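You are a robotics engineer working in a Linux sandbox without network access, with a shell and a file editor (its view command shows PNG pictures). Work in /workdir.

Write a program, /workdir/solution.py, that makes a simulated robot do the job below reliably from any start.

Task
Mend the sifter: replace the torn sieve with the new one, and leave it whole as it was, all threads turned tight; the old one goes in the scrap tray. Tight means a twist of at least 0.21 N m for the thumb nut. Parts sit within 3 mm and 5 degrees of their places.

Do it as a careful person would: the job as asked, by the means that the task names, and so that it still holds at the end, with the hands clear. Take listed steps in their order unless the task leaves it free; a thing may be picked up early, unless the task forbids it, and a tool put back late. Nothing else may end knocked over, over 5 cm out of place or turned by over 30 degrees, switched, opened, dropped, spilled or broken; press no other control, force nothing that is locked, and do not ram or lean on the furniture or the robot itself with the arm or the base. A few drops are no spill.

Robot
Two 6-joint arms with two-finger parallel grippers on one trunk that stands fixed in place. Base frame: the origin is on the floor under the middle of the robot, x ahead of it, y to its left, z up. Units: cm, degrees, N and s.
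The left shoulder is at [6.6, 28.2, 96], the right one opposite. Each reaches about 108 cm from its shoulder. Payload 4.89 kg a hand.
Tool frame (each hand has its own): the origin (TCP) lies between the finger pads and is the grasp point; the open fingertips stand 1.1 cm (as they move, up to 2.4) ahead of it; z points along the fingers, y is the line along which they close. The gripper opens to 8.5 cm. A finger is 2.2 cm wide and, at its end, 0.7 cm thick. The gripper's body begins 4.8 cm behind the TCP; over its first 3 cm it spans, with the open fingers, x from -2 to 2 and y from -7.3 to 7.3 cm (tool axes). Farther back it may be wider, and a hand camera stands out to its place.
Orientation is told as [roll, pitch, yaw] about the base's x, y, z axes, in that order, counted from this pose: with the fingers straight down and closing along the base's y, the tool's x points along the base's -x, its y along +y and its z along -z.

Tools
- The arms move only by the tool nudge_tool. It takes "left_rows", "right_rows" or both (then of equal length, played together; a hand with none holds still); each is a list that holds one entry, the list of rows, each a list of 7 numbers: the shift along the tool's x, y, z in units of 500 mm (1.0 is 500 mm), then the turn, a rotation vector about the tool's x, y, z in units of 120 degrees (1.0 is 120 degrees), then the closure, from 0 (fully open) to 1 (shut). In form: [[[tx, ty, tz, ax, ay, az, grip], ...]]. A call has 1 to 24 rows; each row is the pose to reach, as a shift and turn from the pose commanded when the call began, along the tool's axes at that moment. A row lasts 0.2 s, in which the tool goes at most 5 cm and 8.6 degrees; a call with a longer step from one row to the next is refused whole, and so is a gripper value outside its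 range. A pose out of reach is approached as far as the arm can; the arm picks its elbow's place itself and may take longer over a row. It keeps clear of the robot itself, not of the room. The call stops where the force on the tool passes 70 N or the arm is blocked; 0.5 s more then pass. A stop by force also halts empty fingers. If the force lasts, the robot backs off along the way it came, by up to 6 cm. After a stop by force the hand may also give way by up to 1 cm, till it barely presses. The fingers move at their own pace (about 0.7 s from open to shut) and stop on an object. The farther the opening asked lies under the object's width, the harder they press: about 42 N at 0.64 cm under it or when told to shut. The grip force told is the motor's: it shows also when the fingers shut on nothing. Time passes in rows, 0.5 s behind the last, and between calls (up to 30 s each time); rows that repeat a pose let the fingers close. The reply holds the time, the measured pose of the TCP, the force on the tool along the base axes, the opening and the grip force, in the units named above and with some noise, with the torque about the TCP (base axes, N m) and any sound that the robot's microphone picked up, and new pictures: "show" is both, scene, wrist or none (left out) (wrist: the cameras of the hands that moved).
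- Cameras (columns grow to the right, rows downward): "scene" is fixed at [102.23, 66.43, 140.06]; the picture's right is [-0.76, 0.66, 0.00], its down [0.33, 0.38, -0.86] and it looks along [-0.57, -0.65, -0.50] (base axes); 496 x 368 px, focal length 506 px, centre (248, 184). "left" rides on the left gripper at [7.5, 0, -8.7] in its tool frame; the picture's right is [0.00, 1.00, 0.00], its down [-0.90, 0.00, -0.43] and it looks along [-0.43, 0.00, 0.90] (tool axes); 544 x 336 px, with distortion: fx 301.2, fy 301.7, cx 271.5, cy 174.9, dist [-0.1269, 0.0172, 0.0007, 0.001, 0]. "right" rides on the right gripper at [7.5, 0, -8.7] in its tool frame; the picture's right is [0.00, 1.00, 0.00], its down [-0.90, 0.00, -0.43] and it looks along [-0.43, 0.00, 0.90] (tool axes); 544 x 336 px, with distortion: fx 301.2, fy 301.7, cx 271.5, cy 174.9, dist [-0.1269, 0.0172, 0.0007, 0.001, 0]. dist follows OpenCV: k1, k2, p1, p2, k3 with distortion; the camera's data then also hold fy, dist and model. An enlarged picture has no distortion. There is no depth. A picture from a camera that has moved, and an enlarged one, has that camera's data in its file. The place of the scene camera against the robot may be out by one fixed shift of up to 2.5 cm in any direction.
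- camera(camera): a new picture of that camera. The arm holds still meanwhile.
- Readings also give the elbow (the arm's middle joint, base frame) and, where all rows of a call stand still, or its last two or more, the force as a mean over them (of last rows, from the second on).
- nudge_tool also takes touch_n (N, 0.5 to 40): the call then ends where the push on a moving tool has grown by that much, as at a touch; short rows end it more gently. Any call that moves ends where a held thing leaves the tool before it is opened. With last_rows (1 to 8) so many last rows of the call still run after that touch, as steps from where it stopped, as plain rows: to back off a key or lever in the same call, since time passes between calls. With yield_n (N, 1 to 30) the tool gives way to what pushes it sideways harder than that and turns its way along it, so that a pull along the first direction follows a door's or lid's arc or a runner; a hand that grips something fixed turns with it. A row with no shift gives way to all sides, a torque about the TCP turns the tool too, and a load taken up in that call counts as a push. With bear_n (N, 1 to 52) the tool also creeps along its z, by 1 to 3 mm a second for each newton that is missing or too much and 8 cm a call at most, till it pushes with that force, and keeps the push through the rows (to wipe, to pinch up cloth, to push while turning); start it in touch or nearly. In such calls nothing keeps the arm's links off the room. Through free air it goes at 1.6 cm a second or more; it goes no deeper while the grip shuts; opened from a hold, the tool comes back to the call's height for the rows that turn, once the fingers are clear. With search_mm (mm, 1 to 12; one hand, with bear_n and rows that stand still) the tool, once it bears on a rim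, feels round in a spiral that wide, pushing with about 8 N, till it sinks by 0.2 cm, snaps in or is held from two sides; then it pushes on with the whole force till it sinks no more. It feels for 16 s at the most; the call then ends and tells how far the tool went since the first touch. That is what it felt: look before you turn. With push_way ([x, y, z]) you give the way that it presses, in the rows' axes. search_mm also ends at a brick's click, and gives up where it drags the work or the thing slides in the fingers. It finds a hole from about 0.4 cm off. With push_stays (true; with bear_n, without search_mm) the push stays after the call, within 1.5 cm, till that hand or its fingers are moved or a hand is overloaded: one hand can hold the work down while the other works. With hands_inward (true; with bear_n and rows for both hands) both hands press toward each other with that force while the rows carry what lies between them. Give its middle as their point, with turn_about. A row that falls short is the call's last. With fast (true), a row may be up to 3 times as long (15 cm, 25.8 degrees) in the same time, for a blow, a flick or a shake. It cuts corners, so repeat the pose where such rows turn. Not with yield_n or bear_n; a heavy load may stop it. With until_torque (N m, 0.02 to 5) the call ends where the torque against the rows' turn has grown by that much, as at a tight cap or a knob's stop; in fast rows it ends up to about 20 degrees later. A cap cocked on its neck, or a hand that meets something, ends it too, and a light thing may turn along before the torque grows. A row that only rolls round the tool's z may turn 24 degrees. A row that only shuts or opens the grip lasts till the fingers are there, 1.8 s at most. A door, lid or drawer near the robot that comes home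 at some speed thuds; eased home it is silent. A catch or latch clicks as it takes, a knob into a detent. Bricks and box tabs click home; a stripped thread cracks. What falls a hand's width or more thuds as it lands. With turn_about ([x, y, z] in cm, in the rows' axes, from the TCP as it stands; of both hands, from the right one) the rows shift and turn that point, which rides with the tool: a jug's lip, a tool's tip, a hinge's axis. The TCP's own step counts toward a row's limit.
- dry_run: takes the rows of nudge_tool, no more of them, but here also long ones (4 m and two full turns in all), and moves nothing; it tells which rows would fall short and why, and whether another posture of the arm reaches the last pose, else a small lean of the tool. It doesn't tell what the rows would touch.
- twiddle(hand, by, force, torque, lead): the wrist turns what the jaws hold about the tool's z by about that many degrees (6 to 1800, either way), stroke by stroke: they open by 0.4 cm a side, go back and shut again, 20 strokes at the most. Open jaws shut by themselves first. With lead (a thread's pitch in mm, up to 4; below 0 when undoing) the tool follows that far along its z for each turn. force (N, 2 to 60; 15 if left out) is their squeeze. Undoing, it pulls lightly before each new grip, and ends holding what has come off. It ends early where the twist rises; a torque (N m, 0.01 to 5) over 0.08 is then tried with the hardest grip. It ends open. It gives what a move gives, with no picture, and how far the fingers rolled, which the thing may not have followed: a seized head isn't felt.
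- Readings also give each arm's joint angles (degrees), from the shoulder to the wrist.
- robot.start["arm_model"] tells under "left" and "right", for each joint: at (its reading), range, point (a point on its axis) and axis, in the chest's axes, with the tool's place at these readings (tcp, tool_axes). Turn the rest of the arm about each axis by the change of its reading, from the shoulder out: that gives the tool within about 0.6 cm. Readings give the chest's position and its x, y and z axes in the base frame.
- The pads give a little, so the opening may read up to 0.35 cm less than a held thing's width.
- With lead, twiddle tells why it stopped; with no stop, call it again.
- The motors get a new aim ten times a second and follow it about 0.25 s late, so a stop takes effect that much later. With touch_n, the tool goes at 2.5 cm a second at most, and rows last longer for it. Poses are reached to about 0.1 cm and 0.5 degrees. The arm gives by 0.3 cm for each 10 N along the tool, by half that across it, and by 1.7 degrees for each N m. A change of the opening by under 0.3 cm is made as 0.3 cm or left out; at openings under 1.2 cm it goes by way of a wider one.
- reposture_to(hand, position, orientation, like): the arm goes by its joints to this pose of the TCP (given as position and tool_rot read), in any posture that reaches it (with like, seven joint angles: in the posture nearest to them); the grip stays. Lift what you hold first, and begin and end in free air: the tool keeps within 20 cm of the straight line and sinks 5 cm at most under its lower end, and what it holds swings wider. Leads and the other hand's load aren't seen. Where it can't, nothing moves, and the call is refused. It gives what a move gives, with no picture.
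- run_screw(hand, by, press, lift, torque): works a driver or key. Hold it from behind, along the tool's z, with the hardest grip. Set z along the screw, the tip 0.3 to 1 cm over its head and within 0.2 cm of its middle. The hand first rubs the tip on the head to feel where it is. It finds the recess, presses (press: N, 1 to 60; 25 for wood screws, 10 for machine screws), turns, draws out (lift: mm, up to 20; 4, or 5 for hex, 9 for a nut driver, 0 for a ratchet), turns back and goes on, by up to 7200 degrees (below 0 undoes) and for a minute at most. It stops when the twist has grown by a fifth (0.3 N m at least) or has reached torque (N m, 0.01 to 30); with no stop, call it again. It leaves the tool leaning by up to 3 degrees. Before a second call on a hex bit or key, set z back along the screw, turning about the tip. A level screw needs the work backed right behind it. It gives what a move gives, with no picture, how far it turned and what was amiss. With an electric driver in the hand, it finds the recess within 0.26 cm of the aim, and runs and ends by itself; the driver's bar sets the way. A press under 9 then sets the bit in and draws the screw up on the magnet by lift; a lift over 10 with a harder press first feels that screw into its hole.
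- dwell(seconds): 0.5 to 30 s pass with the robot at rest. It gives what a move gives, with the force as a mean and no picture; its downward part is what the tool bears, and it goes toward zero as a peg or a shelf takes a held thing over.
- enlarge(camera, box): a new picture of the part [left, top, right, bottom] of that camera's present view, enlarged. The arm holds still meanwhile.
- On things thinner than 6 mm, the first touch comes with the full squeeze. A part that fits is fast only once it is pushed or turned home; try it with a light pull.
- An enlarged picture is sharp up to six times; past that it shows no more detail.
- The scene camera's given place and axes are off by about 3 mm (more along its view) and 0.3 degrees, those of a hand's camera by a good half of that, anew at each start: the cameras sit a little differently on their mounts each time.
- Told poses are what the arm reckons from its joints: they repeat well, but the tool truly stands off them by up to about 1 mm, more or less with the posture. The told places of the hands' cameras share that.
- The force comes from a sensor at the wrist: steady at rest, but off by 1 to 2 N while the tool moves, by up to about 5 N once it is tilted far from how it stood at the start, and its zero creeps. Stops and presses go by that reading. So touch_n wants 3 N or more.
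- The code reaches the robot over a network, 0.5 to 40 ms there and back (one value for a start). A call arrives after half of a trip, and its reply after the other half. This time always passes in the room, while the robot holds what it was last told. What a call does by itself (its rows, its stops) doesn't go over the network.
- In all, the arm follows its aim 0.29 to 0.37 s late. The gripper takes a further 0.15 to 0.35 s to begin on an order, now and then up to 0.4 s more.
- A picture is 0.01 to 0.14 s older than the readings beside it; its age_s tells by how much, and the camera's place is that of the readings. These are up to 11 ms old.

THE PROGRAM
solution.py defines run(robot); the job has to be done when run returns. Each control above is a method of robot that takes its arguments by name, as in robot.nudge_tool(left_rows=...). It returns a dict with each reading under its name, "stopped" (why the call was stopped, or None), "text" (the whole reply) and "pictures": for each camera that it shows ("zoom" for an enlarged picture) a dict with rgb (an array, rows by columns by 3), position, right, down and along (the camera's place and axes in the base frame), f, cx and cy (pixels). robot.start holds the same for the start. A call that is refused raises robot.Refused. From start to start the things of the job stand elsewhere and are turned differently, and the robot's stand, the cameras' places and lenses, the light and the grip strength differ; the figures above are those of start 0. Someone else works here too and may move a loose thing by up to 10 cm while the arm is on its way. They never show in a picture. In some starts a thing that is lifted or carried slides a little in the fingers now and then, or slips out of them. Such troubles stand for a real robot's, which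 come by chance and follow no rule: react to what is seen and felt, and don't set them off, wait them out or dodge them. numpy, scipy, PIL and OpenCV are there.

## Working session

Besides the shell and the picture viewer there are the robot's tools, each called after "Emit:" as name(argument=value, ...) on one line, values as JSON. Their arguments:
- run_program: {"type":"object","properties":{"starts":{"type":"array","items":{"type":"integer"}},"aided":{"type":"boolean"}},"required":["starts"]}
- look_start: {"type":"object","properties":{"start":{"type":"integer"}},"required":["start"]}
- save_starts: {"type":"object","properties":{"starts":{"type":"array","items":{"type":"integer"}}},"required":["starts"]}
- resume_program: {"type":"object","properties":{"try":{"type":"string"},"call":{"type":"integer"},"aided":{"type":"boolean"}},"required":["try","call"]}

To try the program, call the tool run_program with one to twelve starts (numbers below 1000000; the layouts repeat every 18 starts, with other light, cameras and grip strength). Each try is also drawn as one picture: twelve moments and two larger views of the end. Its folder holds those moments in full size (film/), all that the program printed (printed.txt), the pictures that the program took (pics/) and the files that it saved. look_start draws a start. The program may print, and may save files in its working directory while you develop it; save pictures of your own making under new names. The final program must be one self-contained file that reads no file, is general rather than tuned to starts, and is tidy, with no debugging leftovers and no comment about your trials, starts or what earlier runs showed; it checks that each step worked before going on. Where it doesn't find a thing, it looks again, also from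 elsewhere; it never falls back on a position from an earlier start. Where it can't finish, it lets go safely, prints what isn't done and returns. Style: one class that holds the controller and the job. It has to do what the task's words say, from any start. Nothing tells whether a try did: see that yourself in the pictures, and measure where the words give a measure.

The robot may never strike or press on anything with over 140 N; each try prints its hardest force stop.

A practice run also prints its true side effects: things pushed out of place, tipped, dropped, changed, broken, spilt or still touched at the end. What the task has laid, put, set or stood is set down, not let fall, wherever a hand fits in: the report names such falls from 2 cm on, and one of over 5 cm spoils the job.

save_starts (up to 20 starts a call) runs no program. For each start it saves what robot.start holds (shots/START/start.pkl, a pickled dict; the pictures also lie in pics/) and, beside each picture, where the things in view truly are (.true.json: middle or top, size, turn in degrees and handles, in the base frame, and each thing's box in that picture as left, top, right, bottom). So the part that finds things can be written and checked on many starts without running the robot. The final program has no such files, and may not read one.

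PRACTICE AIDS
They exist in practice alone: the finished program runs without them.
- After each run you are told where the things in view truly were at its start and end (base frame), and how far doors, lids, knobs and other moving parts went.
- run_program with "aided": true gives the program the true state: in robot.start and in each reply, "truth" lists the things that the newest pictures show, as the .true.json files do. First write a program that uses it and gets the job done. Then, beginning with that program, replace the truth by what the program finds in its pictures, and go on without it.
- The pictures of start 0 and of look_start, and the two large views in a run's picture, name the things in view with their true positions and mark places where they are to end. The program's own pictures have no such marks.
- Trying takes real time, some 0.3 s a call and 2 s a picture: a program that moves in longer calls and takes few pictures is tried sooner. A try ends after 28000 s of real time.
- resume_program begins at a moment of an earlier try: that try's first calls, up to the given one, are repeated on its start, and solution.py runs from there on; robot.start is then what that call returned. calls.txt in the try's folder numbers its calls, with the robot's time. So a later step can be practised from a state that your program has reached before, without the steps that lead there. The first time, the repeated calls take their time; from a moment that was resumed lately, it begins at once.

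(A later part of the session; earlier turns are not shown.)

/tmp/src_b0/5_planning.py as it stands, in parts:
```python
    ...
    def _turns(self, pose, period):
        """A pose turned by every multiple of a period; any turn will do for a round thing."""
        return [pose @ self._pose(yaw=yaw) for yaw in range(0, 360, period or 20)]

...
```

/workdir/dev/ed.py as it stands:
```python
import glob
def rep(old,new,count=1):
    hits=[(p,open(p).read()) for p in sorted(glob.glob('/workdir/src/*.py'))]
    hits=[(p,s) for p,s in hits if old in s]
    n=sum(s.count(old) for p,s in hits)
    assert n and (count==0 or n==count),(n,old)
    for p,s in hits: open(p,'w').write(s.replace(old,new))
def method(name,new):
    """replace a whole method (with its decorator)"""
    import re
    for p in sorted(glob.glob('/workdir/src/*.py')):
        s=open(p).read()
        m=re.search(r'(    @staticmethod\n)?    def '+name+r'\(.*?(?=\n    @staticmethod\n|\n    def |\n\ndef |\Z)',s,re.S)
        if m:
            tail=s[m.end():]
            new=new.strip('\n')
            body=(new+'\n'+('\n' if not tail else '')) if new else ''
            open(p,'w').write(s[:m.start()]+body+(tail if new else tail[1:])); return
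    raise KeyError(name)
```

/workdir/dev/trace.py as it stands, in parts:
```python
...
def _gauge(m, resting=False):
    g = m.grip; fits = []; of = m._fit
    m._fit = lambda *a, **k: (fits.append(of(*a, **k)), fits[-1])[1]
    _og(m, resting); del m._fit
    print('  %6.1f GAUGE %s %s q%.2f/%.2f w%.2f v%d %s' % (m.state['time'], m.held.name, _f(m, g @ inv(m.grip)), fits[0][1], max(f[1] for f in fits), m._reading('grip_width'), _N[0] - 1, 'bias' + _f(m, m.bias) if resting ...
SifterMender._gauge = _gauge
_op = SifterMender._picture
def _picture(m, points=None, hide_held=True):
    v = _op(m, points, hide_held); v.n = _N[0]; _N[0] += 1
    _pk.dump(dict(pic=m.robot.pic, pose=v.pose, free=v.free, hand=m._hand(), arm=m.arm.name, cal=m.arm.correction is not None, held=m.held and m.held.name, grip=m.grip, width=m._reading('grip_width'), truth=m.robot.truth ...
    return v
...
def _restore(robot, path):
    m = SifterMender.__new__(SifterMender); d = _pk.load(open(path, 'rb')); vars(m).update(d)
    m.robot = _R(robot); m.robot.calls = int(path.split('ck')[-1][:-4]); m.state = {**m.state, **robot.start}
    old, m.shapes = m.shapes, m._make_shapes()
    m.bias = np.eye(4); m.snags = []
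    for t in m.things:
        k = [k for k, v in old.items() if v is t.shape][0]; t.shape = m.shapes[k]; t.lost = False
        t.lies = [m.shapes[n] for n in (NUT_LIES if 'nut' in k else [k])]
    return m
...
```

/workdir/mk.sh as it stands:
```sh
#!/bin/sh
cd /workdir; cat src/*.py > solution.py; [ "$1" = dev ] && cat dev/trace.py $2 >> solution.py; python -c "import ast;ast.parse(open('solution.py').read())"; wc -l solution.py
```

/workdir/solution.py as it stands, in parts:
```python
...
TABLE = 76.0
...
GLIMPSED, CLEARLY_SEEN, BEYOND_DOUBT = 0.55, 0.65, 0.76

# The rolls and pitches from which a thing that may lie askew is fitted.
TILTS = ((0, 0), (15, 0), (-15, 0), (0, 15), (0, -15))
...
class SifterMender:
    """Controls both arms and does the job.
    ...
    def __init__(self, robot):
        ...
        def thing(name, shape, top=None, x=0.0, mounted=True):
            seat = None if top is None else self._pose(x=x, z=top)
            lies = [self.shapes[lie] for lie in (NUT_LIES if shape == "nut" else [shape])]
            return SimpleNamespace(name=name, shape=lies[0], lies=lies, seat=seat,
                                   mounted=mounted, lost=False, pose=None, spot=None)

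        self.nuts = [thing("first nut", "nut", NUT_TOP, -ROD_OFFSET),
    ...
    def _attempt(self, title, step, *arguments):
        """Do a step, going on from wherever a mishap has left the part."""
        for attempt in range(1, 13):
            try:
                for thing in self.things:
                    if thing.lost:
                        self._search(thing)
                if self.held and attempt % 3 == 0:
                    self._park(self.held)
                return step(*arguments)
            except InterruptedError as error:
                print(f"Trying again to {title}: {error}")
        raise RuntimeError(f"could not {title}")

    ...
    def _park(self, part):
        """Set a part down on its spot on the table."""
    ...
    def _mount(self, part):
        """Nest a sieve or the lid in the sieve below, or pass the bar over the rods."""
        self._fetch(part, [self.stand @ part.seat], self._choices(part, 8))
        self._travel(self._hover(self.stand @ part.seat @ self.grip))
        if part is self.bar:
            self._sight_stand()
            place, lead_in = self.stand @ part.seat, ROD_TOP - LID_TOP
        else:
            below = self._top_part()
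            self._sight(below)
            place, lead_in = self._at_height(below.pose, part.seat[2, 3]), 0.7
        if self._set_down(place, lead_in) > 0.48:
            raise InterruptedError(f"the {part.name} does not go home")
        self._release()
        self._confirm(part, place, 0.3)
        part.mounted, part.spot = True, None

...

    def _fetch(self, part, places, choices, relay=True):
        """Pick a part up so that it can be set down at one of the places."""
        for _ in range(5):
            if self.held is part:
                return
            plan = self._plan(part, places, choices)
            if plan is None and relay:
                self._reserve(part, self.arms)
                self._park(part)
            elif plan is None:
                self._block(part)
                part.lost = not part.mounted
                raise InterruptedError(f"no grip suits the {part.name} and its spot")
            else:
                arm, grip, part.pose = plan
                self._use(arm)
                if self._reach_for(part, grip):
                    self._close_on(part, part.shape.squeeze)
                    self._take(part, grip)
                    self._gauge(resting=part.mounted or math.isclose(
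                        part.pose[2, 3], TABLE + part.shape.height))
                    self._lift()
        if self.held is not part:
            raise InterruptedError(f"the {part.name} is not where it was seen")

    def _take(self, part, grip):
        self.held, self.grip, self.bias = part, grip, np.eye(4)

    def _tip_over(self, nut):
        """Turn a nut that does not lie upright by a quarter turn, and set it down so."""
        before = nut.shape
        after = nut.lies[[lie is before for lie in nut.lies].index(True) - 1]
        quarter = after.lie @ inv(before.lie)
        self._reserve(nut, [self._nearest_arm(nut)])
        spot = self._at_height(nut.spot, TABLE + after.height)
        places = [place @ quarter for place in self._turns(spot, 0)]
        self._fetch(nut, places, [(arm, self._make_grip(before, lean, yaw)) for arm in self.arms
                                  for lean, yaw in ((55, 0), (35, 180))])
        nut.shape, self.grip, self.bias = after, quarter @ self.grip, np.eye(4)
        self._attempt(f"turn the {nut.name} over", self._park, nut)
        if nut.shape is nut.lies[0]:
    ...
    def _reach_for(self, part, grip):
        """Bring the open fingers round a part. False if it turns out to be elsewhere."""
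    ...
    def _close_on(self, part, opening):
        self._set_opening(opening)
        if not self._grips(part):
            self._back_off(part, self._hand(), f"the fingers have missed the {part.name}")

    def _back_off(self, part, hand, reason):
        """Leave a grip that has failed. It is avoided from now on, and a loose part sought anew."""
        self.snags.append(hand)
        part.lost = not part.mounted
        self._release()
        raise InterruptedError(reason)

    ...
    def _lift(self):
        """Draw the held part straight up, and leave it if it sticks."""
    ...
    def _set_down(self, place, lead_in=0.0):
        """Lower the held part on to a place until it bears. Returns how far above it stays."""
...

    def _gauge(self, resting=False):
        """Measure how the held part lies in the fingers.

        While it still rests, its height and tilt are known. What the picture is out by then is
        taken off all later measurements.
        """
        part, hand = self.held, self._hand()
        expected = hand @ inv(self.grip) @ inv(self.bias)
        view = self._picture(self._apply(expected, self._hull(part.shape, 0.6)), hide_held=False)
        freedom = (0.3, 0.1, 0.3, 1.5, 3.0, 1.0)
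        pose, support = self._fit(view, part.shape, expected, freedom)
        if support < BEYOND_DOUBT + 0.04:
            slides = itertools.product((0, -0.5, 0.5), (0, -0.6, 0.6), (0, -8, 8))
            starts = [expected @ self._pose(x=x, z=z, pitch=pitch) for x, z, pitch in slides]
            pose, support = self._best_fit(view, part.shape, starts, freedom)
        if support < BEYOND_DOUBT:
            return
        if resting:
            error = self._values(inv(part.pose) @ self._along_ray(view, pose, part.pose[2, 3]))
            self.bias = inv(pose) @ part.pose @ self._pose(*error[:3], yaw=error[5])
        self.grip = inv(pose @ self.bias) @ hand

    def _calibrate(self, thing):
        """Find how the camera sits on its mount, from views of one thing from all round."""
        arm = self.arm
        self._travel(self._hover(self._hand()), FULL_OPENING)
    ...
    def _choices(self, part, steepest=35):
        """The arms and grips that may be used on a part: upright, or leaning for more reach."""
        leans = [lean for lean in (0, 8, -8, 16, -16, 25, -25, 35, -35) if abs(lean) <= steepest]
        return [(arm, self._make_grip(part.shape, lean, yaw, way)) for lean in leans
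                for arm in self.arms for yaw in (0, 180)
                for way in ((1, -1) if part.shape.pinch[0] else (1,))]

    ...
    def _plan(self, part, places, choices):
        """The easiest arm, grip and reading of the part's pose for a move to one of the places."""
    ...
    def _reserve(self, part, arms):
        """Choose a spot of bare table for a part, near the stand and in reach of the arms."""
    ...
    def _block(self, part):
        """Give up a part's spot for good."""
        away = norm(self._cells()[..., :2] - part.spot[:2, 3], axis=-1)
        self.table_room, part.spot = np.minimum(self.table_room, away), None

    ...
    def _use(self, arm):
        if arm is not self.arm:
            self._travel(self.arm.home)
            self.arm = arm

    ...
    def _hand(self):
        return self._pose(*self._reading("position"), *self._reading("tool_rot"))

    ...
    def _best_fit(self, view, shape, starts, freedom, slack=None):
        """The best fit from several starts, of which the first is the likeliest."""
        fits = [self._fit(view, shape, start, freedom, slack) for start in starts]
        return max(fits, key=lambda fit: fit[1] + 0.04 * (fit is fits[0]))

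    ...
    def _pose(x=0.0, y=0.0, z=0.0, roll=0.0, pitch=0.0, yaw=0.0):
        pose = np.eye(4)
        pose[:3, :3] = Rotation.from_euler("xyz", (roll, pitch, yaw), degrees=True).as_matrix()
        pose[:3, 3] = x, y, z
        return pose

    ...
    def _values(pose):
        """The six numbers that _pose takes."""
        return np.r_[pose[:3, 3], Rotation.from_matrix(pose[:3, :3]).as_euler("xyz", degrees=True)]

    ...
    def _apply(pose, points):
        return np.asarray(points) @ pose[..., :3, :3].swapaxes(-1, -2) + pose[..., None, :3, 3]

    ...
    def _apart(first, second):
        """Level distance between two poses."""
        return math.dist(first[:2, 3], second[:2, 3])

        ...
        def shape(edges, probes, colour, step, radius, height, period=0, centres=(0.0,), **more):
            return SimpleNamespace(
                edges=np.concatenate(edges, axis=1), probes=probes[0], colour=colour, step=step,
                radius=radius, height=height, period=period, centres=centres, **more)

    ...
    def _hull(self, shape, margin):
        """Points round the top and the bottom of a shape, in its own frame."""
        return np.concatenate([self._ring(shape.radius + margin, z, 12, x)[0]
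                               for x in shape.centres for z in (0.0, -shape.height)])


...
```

```bash
cd /workdir && cat > /tmp/e1.py <<'EOF'
import sys; sys.path.insert(0,'/workdir/dev')
from ed import *
method('_gauge','''
    def _gauge(self, resting=False):
        """Measure how the held part lies in the fingers. Tells if the picture shows it there.

        While the part still rests, its pose is known. What the picture is out by then is taken
        off all later measurements.
        """
        part, hand = self.held, self._hand()
        expected = hand @ inv(self.grip) @ inv(self.bias)
        view = self._picture(self._apply(expected, self._hull(part.shape, 0.6)), hide_held=False)
        freedom = (0.3, 0.1, 0.3, 1.5, 3.0, 1.0)
        pose, support = self._best_fit(view, part.shape, [expected], freedom)
        if resting:
            bias = inv(pose) @ part.pose
            if support >= BEYOND_DOUBT and all(np.abs(self._values(bias)) < LARGEST_BIAS):
                self.bias, self.grip = bias, inv(part.pose) @ hand
            return support >= CLEARLY_SEEN
        if support < BEYOND_DOUBT + 0.04:
            slides = itertools.product((0, -0.5, 0.5), (0, -0.6, 0.6), (0, -8, 8))
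            starts = [expected @ self._pose(x=x, z=z, pitch=pitch) for x, z, pitch in slides]
            pose, support = self._best_fit(view, part.shape, starts, freedom)
        if support >= BEYOND_DOUBT:
            self.grip = inv(pose @ self.bias) @ hand
        return support >= CLEARLY_SEEN
''')
rep('''# The rolls and pitches from which''','''# How far a picture of a held part may be out, along and about the part's axes.
LARGEST_BIAS = (0.4, 0.4, 0.5, 2.5, 2.5, 2.5)

# The rolls and pitches from which''')
method('_fetch','''
    def _fetch(self, part, places, choices, relay=True):
        """Pick a part up so that it can be set down at one of the places."""
        for _ in range(5):
            if self.held is part:
                return
            plan = self._plan(part, places, choices)
            if plan is None and relay:
                self._reserve(part, self.arms)
                self._park(part)
            elif plan is None:
                self._block(part)
                part.lost = not part.mounted
                self._make_room(part)
                raise InterruptedError(f"no grip suits the {part.name} and its spot")
            else:
                arm, grip, part.pose = plan
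                self._use(arm)
                if self._reach_for(part, grip):
                    self._pick_up(part, grip)
        if self.held is not part:
            raise InterruptedError(f"the {part.name} is not where it was seen")

    def _make_room(self, part):
        """If a part can't be gripped as it lies, move the nearest loose one that can."""
        def free(thing):
            return self._plan(thing, [thing.pose], self._choices(thing)) is not None

        others = [other for other in self.things if other.spot is not None and free(other)
                  and self._apart(other.pose, part.pose) < 15]
        if others and not free(part):
            other = min(others, key=lambda other: self._apart(other.pose, part.pose))
            self._block(other)
            self._park(other)

    def _pick_up(self, part, grip):
        """Close the fingers on a part and lift it. Only a picture tells where they hold the bar."""
        self._close_on(part, part.shape.squeeze)
        self._take(part, grip)
        resting = part.mounted or math.isclose(part.pose[2, 3], TABLE + part.shape.height)
        if not self._gauge(resting) and resting and part is self.bar:
            self._back_off(part, self._hand(), f"the {part.name} is not held by its middle")
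        self._lift()
''')
rep('''        if self._set_down(place, lead_in) > 0.48:
            raise InterruptedError(f"the {part.name} does not go home")
''','''        aim = self._pose(x=(0.0, 0.15, -0.15)[part.misses % 3])
        if self._set_down(place @ aim, lead_in) > 0.48:
            part.misses += 1
            raise InterruptedError(f"the {part.name} does not go home")
''')
rep('''            return SimpleNamespace(name=name, shape=lies[0], lies=lies, seat=seat,
                                   mounted=mounted, lost=False, pose=None, spot=None)
''','''            return SimpleNamespace(name=name, shape=lies[0], lies=lies, seat=seat, misses=0,
                                   mounted=mounted, lost=False, pose=None, spot=None)
''')
rep('''        for attempt in range(1, 13):''','''        for attempt in range(1, 16):''')
rep('''attempt % 3 == 0''','''attempt % 4 == 0''')
EOF
python /tmp/e1.py && sed -i 's/    _og(m, resting); del m._fit/    ok = _og(m, resting); del m._fit/' dev/trace.py && python - <<'EOF'
p='/workdir/dev/trace.py'
s=open(p).read()
s=s.replace("""if resting else ''))
SifterMender._gauge""","""if resting else ''))
    return ok
SifterMender._gauge""")
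s=s.replace("t.lost = False\n","t.lost = False; t.misses = 0\n")
open(p,'w').write(s)
EOF
./mk.sh dev; grep -n "return ok" -B3 solution.py | cut -c1-150
```

```text
1461 solution.py
1406-    m._fit = lambda *a, **k: (fits.append(of(*a, **k)), fits[-1])[1]
1407-    ok = _og(m, resting); del m._fit
1408-    print('  %6.1f GAUGE %s %s q%.2f/%.2f w%.2f v%d %s' % (m.state['time'], m.held.name, _f(m, g @ inv(m.grip)), fits[0][1], max(f[1] for f in fi
1409:    return ok
```

```bash
cd /workdir && cat > /tmp/e2.py <<'EOF'
import sys; sys.path.insert(0,'/workdir/dev')
from ed import *
method('_make_room','''
    def _make_room(self, part):
        """If a part can't be gripped as it lies, move its nearest neighbour that can."""
        def free(thing):
            turns = self._turns(thing.pose, thing.shape.period)
            return self._plan(thing, turns, self._choices(thing)) is not None

        others = [other for other in (*self.nuts, self.bar, self.lid, self.upper, self.new)
                  if not other.mounted and self._apart(other.pose, part.pose) < 15 and free(other)]
        if others and not free(part):
            other = min(others, key=lambda other: self._apart(other.pose, part.pose))
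            other.spot = None
            self._park(other)
''')
EOF
python /tmp/e2.py && ./mk.sh dev
```

```text
1462 solution.py
```

Emit:
run_program(starts=[3023,3024,3025,3026,3027,3028,3029,3030,3031,3032,3018,3020], aided=true)

```text
start 3023: the program ran to its end; ended at 1324 s after 680 calls; force stops 0; side effects: none; picture: runs/037_start3023/film.png
truly, at the start (base frame, cm): sifter stand middle [79.7, 4.4, 86.0], turned -51.0 degrees; sieve pan middle [79.7, 4.4, 79.7], turned -51.0 degrees; blue sieve middle [79.7, 4.4, 82.9], turned -51.0 degrees; new sieve middle [82.7, 24.7, 77.9], turned 7.0 degrees; red sieve middle [79.7, 4.4, 89.3], turned -51.0 degrees; sieve lid middle [79.7, 4.4, 92.2], turned -51.0 degrees; clamp bar middle [79.7, 4.4, 94.4], turned -51.0 degrees; thumb nut middle [74.6, 10.6, 95.9], turned -51.0 degrees; thumb nut middle [84.7, -1.8, 95.9], turned -51.0 degrees; torn sieve middle [79.7, 4.4, 86.1], turned -51.0 degrees; scrap tray top [101.1, -12.0, 76.4], turned -45.0 degrees
truly, at the end (base frame, cm): sifter stand middle [80.1, 3.8, 86.0], turned -53.0 degrees; sieve pan middle [80.1, 3.8, 79.7], turned -53.0 degrees; blue sieve middle [80.1, 3.8, 82.9], turned -53.0 degrees; new sieve middle [80.1, 3.8, 86.2], turned -46.0 degrees; red sieve middle [80.1, 3.8, 89.4], turned -49.0 degrees; sieve lid middle [80.1, 3.8, 92.3], turned -50.0 degrees; clamp bar middle [80.0, 3.8, 94.5], turned -53.0 degrees; thumb nut middle [75.3, 10.2, 95.9], turned 53.0 degrees; thumb nut middle [85.0, -2.5, 96.0], turned 49.0 degrees; torn sieve middle [100.8, -12.0, 78.3], turned -28.0 degrees; scrap tray top [101.1, -12.0, 76.4], turned -45.0 degrees

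start 3024: the program ran to its end; ended at 975 s after 526 calls; force stops 0; side effects: none; picture: runs/037_start3024/film.png
truly, at the start (base frame, cm): sifter stand middle [55.7, 17.3, 86.0], turned -62.0 degrees; sieve pan middle [55.7, 17.3, 79.7], turned -62.0 degrees; blue sieve middle [55.7, 17.3, 82.9], turned -62.0 degrees; new sieve middle [36.6, 32.4, 77.9], turned -114.0 degrees; red sieve middle [55.7, 17.3, 89.3], turned -62.0 degrees; sieve lid middle [55.7, 17.3, 92.2], turned -62.0 degrees; clamp bar middle [55.7, 17.3, 94.4], turned -62.0 degrees; thumb nut middle [51.8, 24.4, 95.9], turned -62.0 degrees; thumb nut middle [59.5, 10.3, 95.9], turned -62.0 degrees; torn sieve middle [55.7, 17.3, 86.1], turned -62.0 degrees; scrap tray top [79.9, -5.0, 76.4], turned -45.0 degrees
truly, at the end (base frame, cm): sifter stand middle [55.7, 17.3, 86.0], turned -62.0 degrees; sieve pan middle [55.6, 17.3, 79.7], turned -62.0 degrees; blue sieve middle [55.6, 17.3, 82.9], turned -62.0 degrees; new sieve middle [55.6, 17.3, 86.2], turned -175.0 degrees; red sieve middle [55.6, 17.3, 89.4], turned -101.0 degrees; sieve lid middle [55.6, 17.3, 92.3], turned -62.0 degrees; clamp bar middle [55.7, 17.3, 94.4], turned -62.0 degrees; thumb nut middle [51.9, 24.4, 95.9], turned 30.0 degrees; thumb nut middle [59.5, 10.3, 95.9], turned 19.0 degrees; torn sieve middle [79.8, -4.7, 78.3], turned -35.0 degrees; scrap tray top [79.9, -5.0, 76.4], turned -45.0 degrees
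Trying again to put on the new sieve: the new sieve has slipped out of the fingers
Trying again to put on the upper sieve: the fingers have missed the upper sieve

start 3025: the program ran to its end; ended at 970 s after 535 calls; force stops 0; side effects: none; picture: runs/037_start3025/film.png
truly, at the start (base frame, cm): sifter stand middle [83.1, 21.3, 86.0], turned -122.0 degrees; sieve pan middle [83.1, 21.3, 79.7], turned -122.0 degrees; blue sieve middle [83.1, 21.3, 82.9], turned -122.0 degrees; new sieve middle [60.6, 24.7, 77.9], turned 167.0 degrees; red sieve middle [83.1, 21.3, 89.3], turned -122.0 degrees; sieve lid middle [83.1, 21.3, 92.2], turned -122.0 degrees; clamp bar middle [83.1, 21.3, 94.4], turned -122.0 degrees; thumb nut middle [87.4, 28.1, 95.9], turned -122.0 degrees; thumb nut middle [78.8, 14.6, 95.9], turned -122.0 degrees; torn sieve middle [83.1, 21.3, 86.1], turned -122.0 degrees; scrap tray top [94.0, -12.0, 76.4], turned -45.0 degrees
truly, at the end (base frame, cm): sifter stand middle [83.2, 21.3, 86.0], turned -122.0 degrees; sieve pan middle [83.1, 21.3, 79.7], turned -123.0 degrees; blue sieve middle [83.1, 21.3, 82.9], turned -123.0 degrees; new sieve middle [83.1, 21.3, 86.1], turned -137.0 degrees; red sieve middle [83.1, 21.2, 89.3], turned -124.0 degrees; sieve lid middle [83.0, 21.2, 92.2], turned -122.0 degrees; clamp bar middle [83.2, 21.3, 94.4], turned -122.0 degrees; thumb nut middle [87.4, 28.1, 95.9], turned -37.0 degrees; thumb nut middle [79.0, 14.5, 95.9], turned -42.0 degrees; torn sieve middle [93.6, -12.0, 78.3], turned -95.0 degrees

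start 3026: the program ran to its end; ended at 968 s after 515 calls; force stops 0; side effects: none; picture: runs/037_start3026/film.png
truly, at the start (base frame, cm): sifter stand middle [66.5, 19.6, 86.0], turned -53.0 degrees; sieve pan middle [66.5, 19.6, 79.7], turned -53.0 degrees; blue sieve middle [66.5, 19.6, 82.9], turned -53.0 degrees; new sieve middle [50.2, 37.3, 77.9], turned 60.0 degrees; red sieve middle [66.5, 19.6, 89.3], turned -53.0 degrees; sieve lid middle [66.5, 19.6, 92.2], turned -53.0 degrees; clamp bar middle [66.5, 19.6, 94.4], turned -53.0 degrees; thumb nut middle [61.7, 26.0, 95.9], turned -53.0 degrees; thumb nut middle [71.4, 13.3, 95.9], turned -53.0 degrees; torn sieve middle [66.5, 19.6, 86.1], turned -53.0 degrees; scrap tray top [87.0, -5.0, 76.4], turned -45.0 degrees
truly, at the end (base frame, cm): sifter stand middle [66.8, 20.2, 86.0], turned -54.0 degrees; sieve pan middle [66.8, 20.2, 79.7], turned -54.0 degrees; blue sieve middle [66.8, 20.2, 82.9], turned -54.0 degrees; new sieve middle [66.8, 20.2, 86.2], turned 0.0 degrees; red sieve middle [66.9, 20.2, 89.4], turned -54.0 degrees; sieve lid middle [66.8, 20.2, 92.3], turned -53.0 degrees; clamp bar middle [66.7, 20.1, 94.5], turned -55.0 degrees; thumb nut middle [62.1, 26.6, 95.9], turned 60.0 degrees; thumb nut middle [71.4, 13.7, 96.0], turned 56.0 degrees; torn sieve middle [86.8, -4.5, 78.3], turned -134.0 degrees; scrap tray top [87.0, -5.0, 76.4], turned -45.0 degrees
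Trying again to put on the new sieve: the new sieve is not where it was

start 3027: the program ran to its end; ended at 924 s after 515 calls; force stops 0; side effects: none; picture: runs/037_start3027/film.png
truly, at the start (base frame, cm): sifter stand middle [56.5, 10.3, 86.0], turned -14.0 degrees; sieve pan middle [56.5, 10.3, 79.7], turned -14.0 degrees; blue sieve middle [56.5, 10.3, 82.9], turned -14.0 degrees; new sieve middle [68.1, 35.9, 77.9], turned -71.0 degrees; red sieve middle [56.5, 10.3, 89.3], turned -14.0 degrees; sieve lid middle [56.5, 10.3, 92.2], turned -14.0 degrees; clamp bar middle [56.5, 10.3, 94.4], turned -14.0 degrees; thumb nut middle [48.7, 12.2, 95.9], turned -14.0 degrees; thumb nut middle [64.3, 8.4, 95.9], turned -14.0 degrees; torn sieve middle [56.5, 10.3, 86.1], turned -14.0 degrees; scrap tray top [79.9, -5.0, 76.4], turned -45.0 degrees
truly, at the end (base frame, cm): sifter stand middle [56.0, 10.0, 86.0], turned -28.0 degrees; sieve pan middle [56.0, 10.0, 79.7], turned -26.0 degrees; blue sieve middle [56.0, 10.0, 82.9], turned -26.0 degrees; new sieve middle [56.0, 10.0, 86.1], turned -99.0 degrees; red sieve middle [56.0, 10.0, 89.3], turned -26.0 degrees; sieve lid middle [55.9, 10.0, 92.2], turned -28.0 degrees; clamp bar middle [56.1, 10.0, 94.4], turned -28.0 degrees; thumb nut middle [49.0, 13.7, 95.9], turned 58.0 degrees; thumb nut middle [63.1, 6.3, 95.9], turned 47.0 degrees; torn sieve middle [79.5, -5.0, 78.3], turned -25.0 degrees; scrap tray top [79.9, -5.0, 76.4], turned -45.0 degrees
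Trying again to put on the clamp bar: the clamp bar does not go home

start 3028: the program ran to its end; ended at 967 s after 511 calls; force stops 0; side effects: none; picture: runs/037_start3028/film.png
truly, at the start (base frame, cm): sifter stand middle [61.1, 11.4, 86.0], turned -112.0 degrees; sieve pan middle [61.1, 11.4, 79.7], turned -112.0 degrees; blue sieve middle [61.1, 11.4, 82.9], turned -112.0 degrees; new sieve middle [40.4, 22.3, 77.9], turned -3.0 degrees; red sieve middle [61.1, 11.4, 89.3], turned -112.0 degrees; sieve lid middle [61.1, 11.4, 92.2], turned -112.0 degrees; clamp bar middle [61.1, 11.4, 94.4], turned -112.0 degrees; thumb nut middle [64.1, 18.8, 95.9], turned -112.0 degrees; thumb nut middle [58.2, 3.9, 95.9], turned -112.0 degrees; torn sieve middle [61.1, 11.4, 86.1], turned -112.0 degrees; scrap tray top [79.9, -12.0, 76.4], turned -45.0 degrees
truly, at the end (base frame, cm): sifter stand middle [60.9, 11.1, 86.0], turned -111.0 degrees; sieve pan middle [60.9, 11.1, 79.7], turned -111.0 degrees; blue sieve middle [60.9, 11.0, 82.9], turned -111.0 degrees; new sieve middle [60.9, 11.0, 86.1], turned 67.0 degrees; red sieve middle [60.9, 11.0, 89.3], turned -112.0 degrees; sieve lid middle [60.9, 11.0, 92.2], turned -114.0 degrees; clamp bar middle [61.0, 11.1, 94.4], turned -111.0 degrees; thumb nut middle [63.9, 18.6, 95.9], turned -25.0 degrees; thumb nut middle [58.0, 3.7, 95.9], turned 135.0 degrees; torn sieve middle [80.2, -12.0, 78.3], turned -174.0 degrees; scrap tray top [79.9, -12.0, 76.4], turned -45.0 degrees
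Trying again to screw the first nut tight: the first nut has slipped out of the fingers

start 3029: the program ran to its end; ended at 1004 s after 524 calls; force stops 0; side effects: none; picture: runs/037_start3029/film.png
truly, at the start (base frame, cm): sifter stand middle [65.0, 9.4, 86.0], turned -31.0 degrees; sieve pan middle [65.0, 9.4, 79.7], turned -31.0 degrees; blue sieve middle [65.0, 9.4, 82.9], turned -31.0 degrees; new sieve middle [49.8, 29.5, 77.9], turned -17.0 degrees; red sieve middle [65.0, 9.4, 89.3], turned -31.0 degrees; sieve lid middle [65.0, 9.4, 92.2], turned -31.0 degrees; clamp bar middle [65.0, 9.4, 94.4], turned -31.0 degrees; thumb nut middle [58.1, 13.5, 95.9], turned -31.0 degrees; thumb nut middle [71.9, 5.3, 95.9], turned -31.0 degrees; torn sieve middle [65.0, 9.4, 86.1], turned -31.0 degrees; scrap tray top [87.0, -5.0, 76.4], turned -45.0 degrees
truly, at the end (base frame, cm): sifter stand middle [65.3, 9.9, 86.0], turned -32.0 degrees; sieve pan middle [65.3, 10.0, 79.7], turned -32.0 degrees; blue sieve middle [65.3, 10.1, 82.9], turned -31.0 degrees; new sieve middle [65.3, 10.1, 86.1], turned -47.0 degrees; red sieve middle [65.4, 10.1, 89.3], turned -31.0 degrees; sieve lid middle [65.4, 10.1, 92.2], turned -32.0 degrees; clamp bar middle [65.3, 9.9, 94.4], turned -31.0 degrees; thumb nut middle [58.5, 14.2, 95.9], turned 50.0 degrees; thumb nut middle [72.1, 5.7, 95.9], turned -86.0 degrees; torn sieve middle [87.0, -5.1, 78.3], turned 24.0 degrees

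start 3030: the program ran to its end; ended at 967 s after 391 calls; force stops 0; side effects: none; picture: runs/037_start3030/film.png
truly, at the start (base frame, cm): sifter stand middle [74.5, 17.3, 86.0], turned -101.0 degrees; sieve pan middle [74.5, 17.3, 79.7], turned -101.0 degrees; blue sieve middle [74.5, 17.3, 82.9], turned -101.0 degrees; new sieve middle [66.9, 40.7, 77.9], turned -91.0 degrees; red sieve middle [74.5, 17.3, 89.3], turned -101.0 degrees; sieve lid middle [74.5, 17.3, 92.2], turned -101.0 degrees; clamp bar middle [74.5, 17.3, 94.4], turned -101.0 degrees; thumb nut middle [76.0, 25.2, 95.9], turned -101.0 degrees; thumb nut middle [73.0, 9.5, 95.9], turned -101.0 degrees; torn sieve middle [74.5, 17.3, 86.1], turned -101.0 degrees; scrap tray top [101.1, -5.0, 76.4], turned -45.0 degrees
truly, at the end (base frame, cm): sifter stand middle [74.5, 17.3, 86.0], turned -101.0 degrees; sieve pan middle [74.5, 17.3, 79.7], turned -101.0 degrees; blue sieve middle [74.5, 17.3, 82.9], turned -101.0 degrees; new sieve middle [66.9, 40.7, 77.9], turned -91.0 degrees; red sieve middle [74.5, 17.3, 89.3], turned -101.0 degrees; sieve lid middle [74.5, 17.3, 92.2], turned -101.0 degrees; clamp bar middle [74.5, 17.3, 94.4], turned -101.0 degrees; thumb nut middle [76.0, 25.2, 95.9], turned -101.0 degrees; thumb nut middle [73.0, 9.5, 95.9], turned -101.0 degrees; torn sieve middle [74.5, 17.3, 86.1], turned -101.0 degrees; scrap tray top [101.1, -5.0, 76.4], turned -45.0 degrees
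Trying again to find the sifter, the new sieve and the tray: something is not in sight
Trying again to find the sifter, the new sieve and the tray: something is not in sight
Trying again to find the sifter, the new sieve and the tray: something is not in sight
Trying again to find the sifter, the new sieve and the tray: something is not in sight
Trying again to find the sifter, the new sieve and the tray: something is not in sight
Trying again to find the sifter, the new sieve and the tray: something is not in sight
Trying again to find the sifter, the new sieve and the tray: something is not in sight
Trying again to find the sifter, the new sieve and the tray: something is not in sight
Trying again to find the sifter, the new sieve and the tray: something is not in sight
Trying again to find the sifter, the new sieve and the tray: something is not in sight
Trying again to find the sifter, the new sieve and the tray: something is not in sight
Trying again to find the sifter, the new sieve and the tray: something is not in sight
Trying again to find the sifter, the new sieve and the tray: something is not in sight
Trying again to find the sifter, the new sieve and the tray: something is not in sight
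Trying again to find the sifter, the new sieve and the tray: something is not in sight
Giving up: could not find the sifter, the new sieve and the tray. Not done: find the sifter, the new sieve and the tray; unscrew the first nut; unscrew the second nut; take off the clamp bar; take off the lid; take off the upper sieve; put the torn sieve in the tray; put on the new sieve; put on the upper sieve; put on the lid; put on the clamp bar; screw the first nut tight; screw the second nut tight

start 3031: the program ran to its end; ended at 957 s after 537 calls; force stops 0; side effects: none; picture: runs/037_start3031/film.png
truly, at the start (base frame, cm): sifter stand middle [80.9, 12.7, 86.0], turned -100.0 degrees; sieve pan middle [80.9, 12.7, 79.7], turned -100.0 degrees; blue sieve middle [80.9, 12.7, 82.9], turned -100.0 degrees; new sieve middle [61.4, 25.7, 77.9], turned -5.0 degrees; red sieve middle [80.9, 12.7, 89.3], turned -100.0 degrees; sieve lid middle [80.9, 12.7, 92.2], turned -100.0 degrees; clamp bar middle [80.9, 12.7, 94.4], turned -100.0 degrees; thumb nut middle [82.3, 20.6, 95.9], turned -100.0 degrees; thumb nut middle [79.5, 4.8, 95.9], turned -100.0 degrees; torn sieve middle [80.9, 12.7, 86.1], turned -100.0 degrees; scrap tray top [101.1, -5.0, 76.4], turned -45.0 degrees
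truly, at the end (base frame, cm): sifter stand middle [81.1, 12.9, 86.0], turned -101.0 degrees; sieve pan middle [81.0, 12.8, 79.7], turned -101.0 degrees; blue sieve middle [80.9, 12.8, 82.9], turned -102.0 degrees; new sieve middle [80.9, 12.8, 86.2], turned 73.0 degrees; red sieve middle [81.0, 12.8, 89.4], turned -104.0 degrees; sieve lid middle [81.0, 12.9, 92.3], turned -102.0 degrees; clamp bar middle [81.1, 12.9, 94.5], turned -101.0 degrees; thumb nut middle [82.6, 20.7, 96.0], turned 18.0 degrees; thumb nut middle [79.5, 5.0, 95.9], turned 3.0 degrees; torn sieve middle [101.2, -5.0, 78.3], turned -153.0 degrees; scrap tray top [101.1, -5.0, 76.4], turned -45.0 degrees

start 3032: the program ran to its end; ended at 1196 s after 609 calls; force stops 0; side effects: none; picture: runs/037_start3032/film.png
truly, at the start (base frame, cm): sifter stand middle [64.7, 14.8, 86.0], turned 3.0 degrees; sieve pan middle [64.7, 14.8, 79.7], turned 3.0 degrees; blue sieve middle [64.7, 14.8, 82.9], turned 3.0 degrees; new sieve middle [42.6, 26.3, 77.9], turned -178.0 degrees; red sieve middle [64.7, 14.8, 89.3], turned 3.0 degrees; sieve lid middle [64.7, 14.8, 92.2], turned 3.0 degrees; clamp bar middle [64.7, 14.8, 94.4], turned 3.0 degrees; thumb nut middle [56.7, 14.3, 95.9], turned 3.0 degrees; thumb nut middle [72.6, 15.2, 95.9], turned 3.0 degrees; torn sieve middle [64.7, 14.8, 86.1], turned 3.0 degrees; scrap tray top [79.9, -5.0, 76.4], turned -45.0 degrees
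truly, at the end (base frame, cm): sifter stand middle [64.7, 14.5, 86.0], turned 3.0 degrees; sieve pan middle [64.7, 14.4, 79.7], turned 3.0 degrees; blue sieve middle [64.7, 14.4, 82.9], turned 3.0 degrees; new sieve middle [64.7, 14.4, 86.1], turned -175.0 degrees; red sieve middle [64.7, 14.4, 89.4], turned 23.0 degrees; sieve lid middle [64.7, 14.3, 92.2], turned 5.0 degrees; clamp bar middle [64.7, 14.5, 94.4], turned 3.0 degrees; thumb nut middle [56.7, 14.1, 95.9], turned -161.0 degrees; thumb nut middle [72.6, 14.9, 95.9], turned -6.0 degrees; torn sieve middle [79.7, -5.0, 78.3], turned -16.0 degrees; scrap tray top [79.9, -5.0, 76.4], turned -45.0 degrees
Trying again to unscrew the second nut: the second nut has slipped out of the fingers
Trying again to put on the upper sieve: the upper sieve is not where it was
Trying again to put on the lid: the lid has slipped out of the fingers
Trying again to put on the lid: the lid has slipped out of the fingers
Trying again to put on the clamp bar: the clamp bar does not go home
Trying again to put on the clamp bar: the clamp bar does not go home
Trying again to screw the first nut tight: the first nut is not where it was
Trying again to screw the first nut tight: the first nut has not caught the thread

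start 3018: the program ran to its end; ended at 969 s after 529 calls; force stops 0; side effects: none; picture: runs/037_start3018/film.png
truly, at the start (base frame, cm): sifter stand middle [75.9, 15.8, 86.0], turned -59.0 degrees; sieve pan middle [75.9, 15.8, 79.7], turned -59.0 degrees; blue sieve middle [75.9, 15.8, 82.9], turned -59.0 degrees; new sieve middle [63.8, 34.9, 77.9], turned -14.0 degrees; red sieve middle [75.9, 15.8, 89.3], turned -59.0 degrees; sieve lid middle [75.9, 15.8, 92.2], turned -59.0 degrees; clamp bar middle [75.9, 15.8, 94.4], turned -59.0 degrees; thumb nut middle [71.7, 22.7, 95.9], turned -59.0 degrees; thumb nut middle [80.0, 9.0, 95.9], turned -59.0 degrees; torn sieve middle [75.9, 15.8, 86.1], turned -59.0 degrees; scrap tray top [94.0, -12.0, 76.4], turned -45.0 degrees
truly, at the end (base frame, cm): sifter stand middle [75.6, 15.4, 86.0], turned -62.0 degrees; sieve pan middle [75.6, 15.5, 79.7], turned -62.0 degrees; blue sieve middle [75.6, 15.5, 82.9], turned -62.0 degrees; new sieve middle [75.6, 15.5, 86.1], turned -76.0 degrees; red sieve middle [75.6, 15.5, 89.3], turned -60.0 degrees; sieve lid middle [75.7, 15.5, 92.2], turned -62.0 degrees; clamp bar middle [75.7, 15.4, 94.4], turned -62.0 degrees; thumb nut middle [71.9, 22.5, 95.9], turned 23.0 degrees; thumb nut middle [79.3, 8.3, 95.9], turned 25.0 degrees; torn sieve middle [93.8, -12.0, 78.3], turned -95.0 degrees; scrap tray top [94.0, -12.0, 76.4], turned -45.0 degrees

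start 3020: the program ran to its end; ended at 1000 s after 539 calls; force stops 0; side effects: none; picture: runs/037_start3020/film.png
truly, at the start (base frame, cm): sifter stand middle [77.5, 10.8, 86.0], turned -86.0 degrees; sieve pan middle [77.5, 10.8, 79.7], turned -86.0 degrees; blue sieve middle [77.5, 10.8, 82.9], turned -86.0 degrees; new sieve middle [63.2, 28.4, 77.9], turned 38.0 degrees; red sieve middle [77.5, 10.8, 89.3], turned -86.0 degrees; sieve lid middle [77.5, 10.8, 92.2], turned -86.0 degrees; clamp bar middle [77.5, 10.8, 94.4], turned -86.0 degrees; thumb nut middle [77.1, 18.8, 95.9], turned -86.0 degrees; thumb nut middle [78.0, 2.8, 95.9], turned -86.0 degrees; torn sieve middle [77.5, 10.8, 86.1], turned -86.0 degrees; scrap tray top [87.0, -12.0, 76.4], turned -45.0 degrees
truly, at the end (base frame, cm): sifter stand middle [77.5, 10.8, 86.0], turned -87.0 degrees; sieve pan middle [77.6, 10.8, 79.7], turned -87.0 degrees; blue sieve middle [77.6, 10.8, 82.9], turned -86.0 degrees; new sieve middle [77.6, 10.8, 86.1], turned 51.0 degrees; red sieve middle [77.6, 10.8, 89.3], turned -144.0 degrees; sieve lid middle [77.6, 10.7, 92.2], turned -148.0 degrees; clamp bar middle [77.5, 10.8, 94.5], turned -87.0 degrees; thumb nut middle [77.0, 18.8, 95.9], turned -8.0 degrees; thumb nut middle [78.0, 2.8, 96.0], turned 36.0 degrees; torn sieve middle [86.7, -12.4, 78.3], turned -134.0 degrees; scrap tray top [87.0, -12.0, 76.4], turned -45.0 degrees
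Trying again to put on the upper sieve: the upper sieve is not where it was
Trying again to put on the lid: the lid has slipped out of the fingers
```

```bash
cd /workdir; grep detect runs/037_start3030/log.txt | head -36 | cut -c1-170; cat dev/show.py | head -40
```

```text
     5.2 c3 detect(view0 nut <47.86 39.94 96.70|0.0 0.0 0.0> 35 False) -> ((<76.31 24.74 96.70|0.0 0.0 0.0>,0.87)) 
     5.2 c3 detect(view0 sieve <55.94 39.93 79.90|0.0 0.0 0.0> 35 False) -> () 
     5.2 c3 detect(view0 tray <56.37 39.93 79.00|0.0 0.0 0.0> 35 False) -> () 
     8.7 c5 detect(view1 nut <68.73 50.09 96.70|0.0 0.0 0.0> 35 False) -> ((<76.02 24.93 96.70|0.0 0.0 0.0>,0.93)) 
     8.7 c5 detect(view1 sieve <76.73 50.13 79.90|0.0 0.0 0.0> 35 False) -> () 
     8.7 c5 detect(view1 tray <77.16 50.13 79.00|0.0 0.0 0.0> 35 False) -> () 
    12.5 c7 detect(view2 nut <80.81 30.04 96.70|0.0 0.0 0.0> 35 False) -> ((<73.08 9.31 96.70|0.0 0.0 0.0>,0.99),(<76.19 25.03 96.70|0.0 0.0 0.0>,0.84)) 
    12.5 c7 detect(view2 sieve <88.73 30.07 79.90|0.0 0.0 0.0> 35 False) -> () 
    12.5 c7 detect(view2 tray <89.15 30.07 79.00|0.0 0.0 0.0> 35 False) -> ((<101.09 -5.15 79.00|0.0 0.0 -43.5>,0.95),(<99.34 -1.91 79.00|0.0 0.0 -43.0>,0.79)) 
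    16.6 c9 detect(view3 nut <65.70 22.01 96.70|0.0 0.0 0.0> 35 False) -> ((<73.22 9.14 96.70|0.0 0.0 0.0>,0.98),(<76.35 24.93 96.70|0.0 0.0 0.0>,0.94)) 
    16.6 c9 detect(view3 sieve <73.61 22.01 79.90|0.0 0.0 0.0> 35 False) -> () 
    16.6 c9 detect(view3 tray <74.04 22.01 79.00|0.0 0.0 0.0> 35 False) -> ((<100.20 -1.42 79.00|0.0 0.0 -46.4>,0.75),(<105.44 -1.45 79.00|0.0 0.0 42.1>,0.66)) 
    20.2 c11 detect(view4 nut <51.80 7.80 96.70|0.0 0.0 0.0> 35 False) -> ((<73.44 9.12 96.70|0.0 0.0 0.0>,0.92),(<76.62 24.93 96.70|0.0 0.0 0.0>,0.89)) 
    20.2 c11 detect(view4 sieve <59.80 7.70 79.90|0.0 0.0 0.0> 35 False) -> () 
    20.2 c11 detect(view4 tray <60.23 7.69 79.00|0.0 0.0 0.0> 35 False) -> () 
    23.6 c13 detect(view5 nut <71.13 0.17 96.70|0.0 0.0 0.0> 35 False) -> ((<76.44 25.15 96.70|0.0 0.0 0.0>,0.90),(<73.31 9.29 96.70|0.0 0.0 0.0>,0.82)) 
    23.6 c13 detect(view5 sieve <79.25 0.25 79.90|0.0 0.0 0.0> 35 False) -> () 
    23.6 c13 detect(view5 tray <79.69 0.25 79.00|0.0 0.0 0.0> 35 False) -> ((<101.18 -5.40 79.00|0.0 0.0 44.7>,0.98),(<94.44 -8.77 79.00|0.0 0.0 -43.5>,0.57)) 
    30.8 c16 detect(view6 nut <47.81 -40.10 96.70|0.0 0.0 0.0> 35 False) -> () 
    30.8 c16 detect(view6 sieve <55.85 -40.10 79.90|0.0 0.0 0.0> 35 False) -> () 
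    30.8 c16 detect(view6 tray <56.29 -40.10 79.00|0.0 0.0 0.0> 35 False) -> () 
    38.0 c18 detect(view7 nut <68.72 -49.88 96.70|0.0 0.0 0.0> 35 False) -> () 
    38.0 c18 detect(view7 sieve <76.69 -49.80 79.90|0.0 0.0 0.0> 35 False) -> () 
    38.0 c18 detect(view7 tray <77.11 -49.79 79.00|0.0 0.0 0.0> 35 False) -> () 
    44.8 c20 detect(view8 nut <80.75 -30.13 96.70|0.0 0.0 0.0> 35 False) -> () 
    44.8 c20 detect(view8 sieve <88.68 -30.13 79.90|0.0 0.0 0.0> 35 False) -> () 
    44.8 c20 detect(view8 tray <89.10 -30.13 79.00|0.0 0.0 0.0> 35 False) -> ((<99.22 -6.76 79.00|0.0 0.0 43.7>,0.80)) 
    50.5 c22 detect(view9 nut <65.74 -22.16 96.70|0.0 0.0 0.0> 35 False) -> ((<73.44 9.94 96.70|0.0 0.0 0.0>,0.92)) 
    50.5 c22 detect(view9 sieve <73.74 -22.26 79.90|0.0 0.0 0.0> 35 False) -> () 
    50.5 c22 detect(view9 tray <74.17 -22.27 79.00|0.0 0.0 0.0> 35 False) -> ((<101.09 -4.79 79.00|0.0 0.0 -44.9>,1.00),(<97.48 -6.07 79.00|0.0 0.0 -42.8>,0.79)) 
    57.5 c24 detect(view10 nut <51.73 -8.07 96.70|0.0 0.0 0.0> 35 False) -> ((<73.44 9.59 96.70|0.0 0.0 0.0>,0.93)) 
    57.5 c24 detect(view10 sieve <59.73 -8.04 79.90|0.0 0.0 0.0> 35 False) -> () 
    57.5 c24 detect(view10 tray <60.16 -8.04 79.00|0.0 0.0 0.0> 35 False) -> () 
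    63.8 c26 detect(view11 nut <70.86 -0.05 96.70|0.0 0.0 0.0> 35 False) -> ((<76.36 25.66 96.70|0.0 0.0 0.0>,0.89),(<73.27 9.64 96.70|0.0 0.0 0.0>,0.86),(<93.50 11.33 96
    63.8 c26 detect(view11 sieve <78.86 -0.02 79.90|0.0 0.0 0.0> 35 False) -> () 
    63.8 c26 detect(view11 tray <79.28 -0.02 79.00|0.0 0.0 0.0> 35 False) -> ((<101.00 -5.02 79.00|0.0 0.0 44.9>,0.98)) 
"""show.py run:n,n ... : logged views with a fresh fit"""
from off import *
ims=[]
for a in sys.argv[1:]:
    run,sel=a.split(':'); D={}
    for d in dets(run): D.setdefault(d[0],d)
    G={v.n:(v,sh,p) for v,sh,p in gauges(run)}
    for n in map(int,sel.split(',')):
        v=load(run,n); m.arm=SimpleNamespace(correction=np.eye(4) if v.d['cal'] else None)
        if n in D:
            _,sh,near,reach,r=D[n]; s=m.shapes[sh]; ns['GLIMPSED']=.3; r=m._detect(v,s,near,reach)[:1 if reach<3 else 3]; it=[(s,p,q) for p,q in r] or [(s,near,0)]
        else:
            _,sh,p=G[n]; s=m.shapes[sh]; it=[(s,*m._fit(v,s,p,(0.3, 0.1, 0.3, 1.5, 4.0, 1.0)))]
        ims.append(draw(v,it,1,f'{run[-3:]} {n} {sh}'))
grid(ims,3,'pics/a1.png',(600,450))
```

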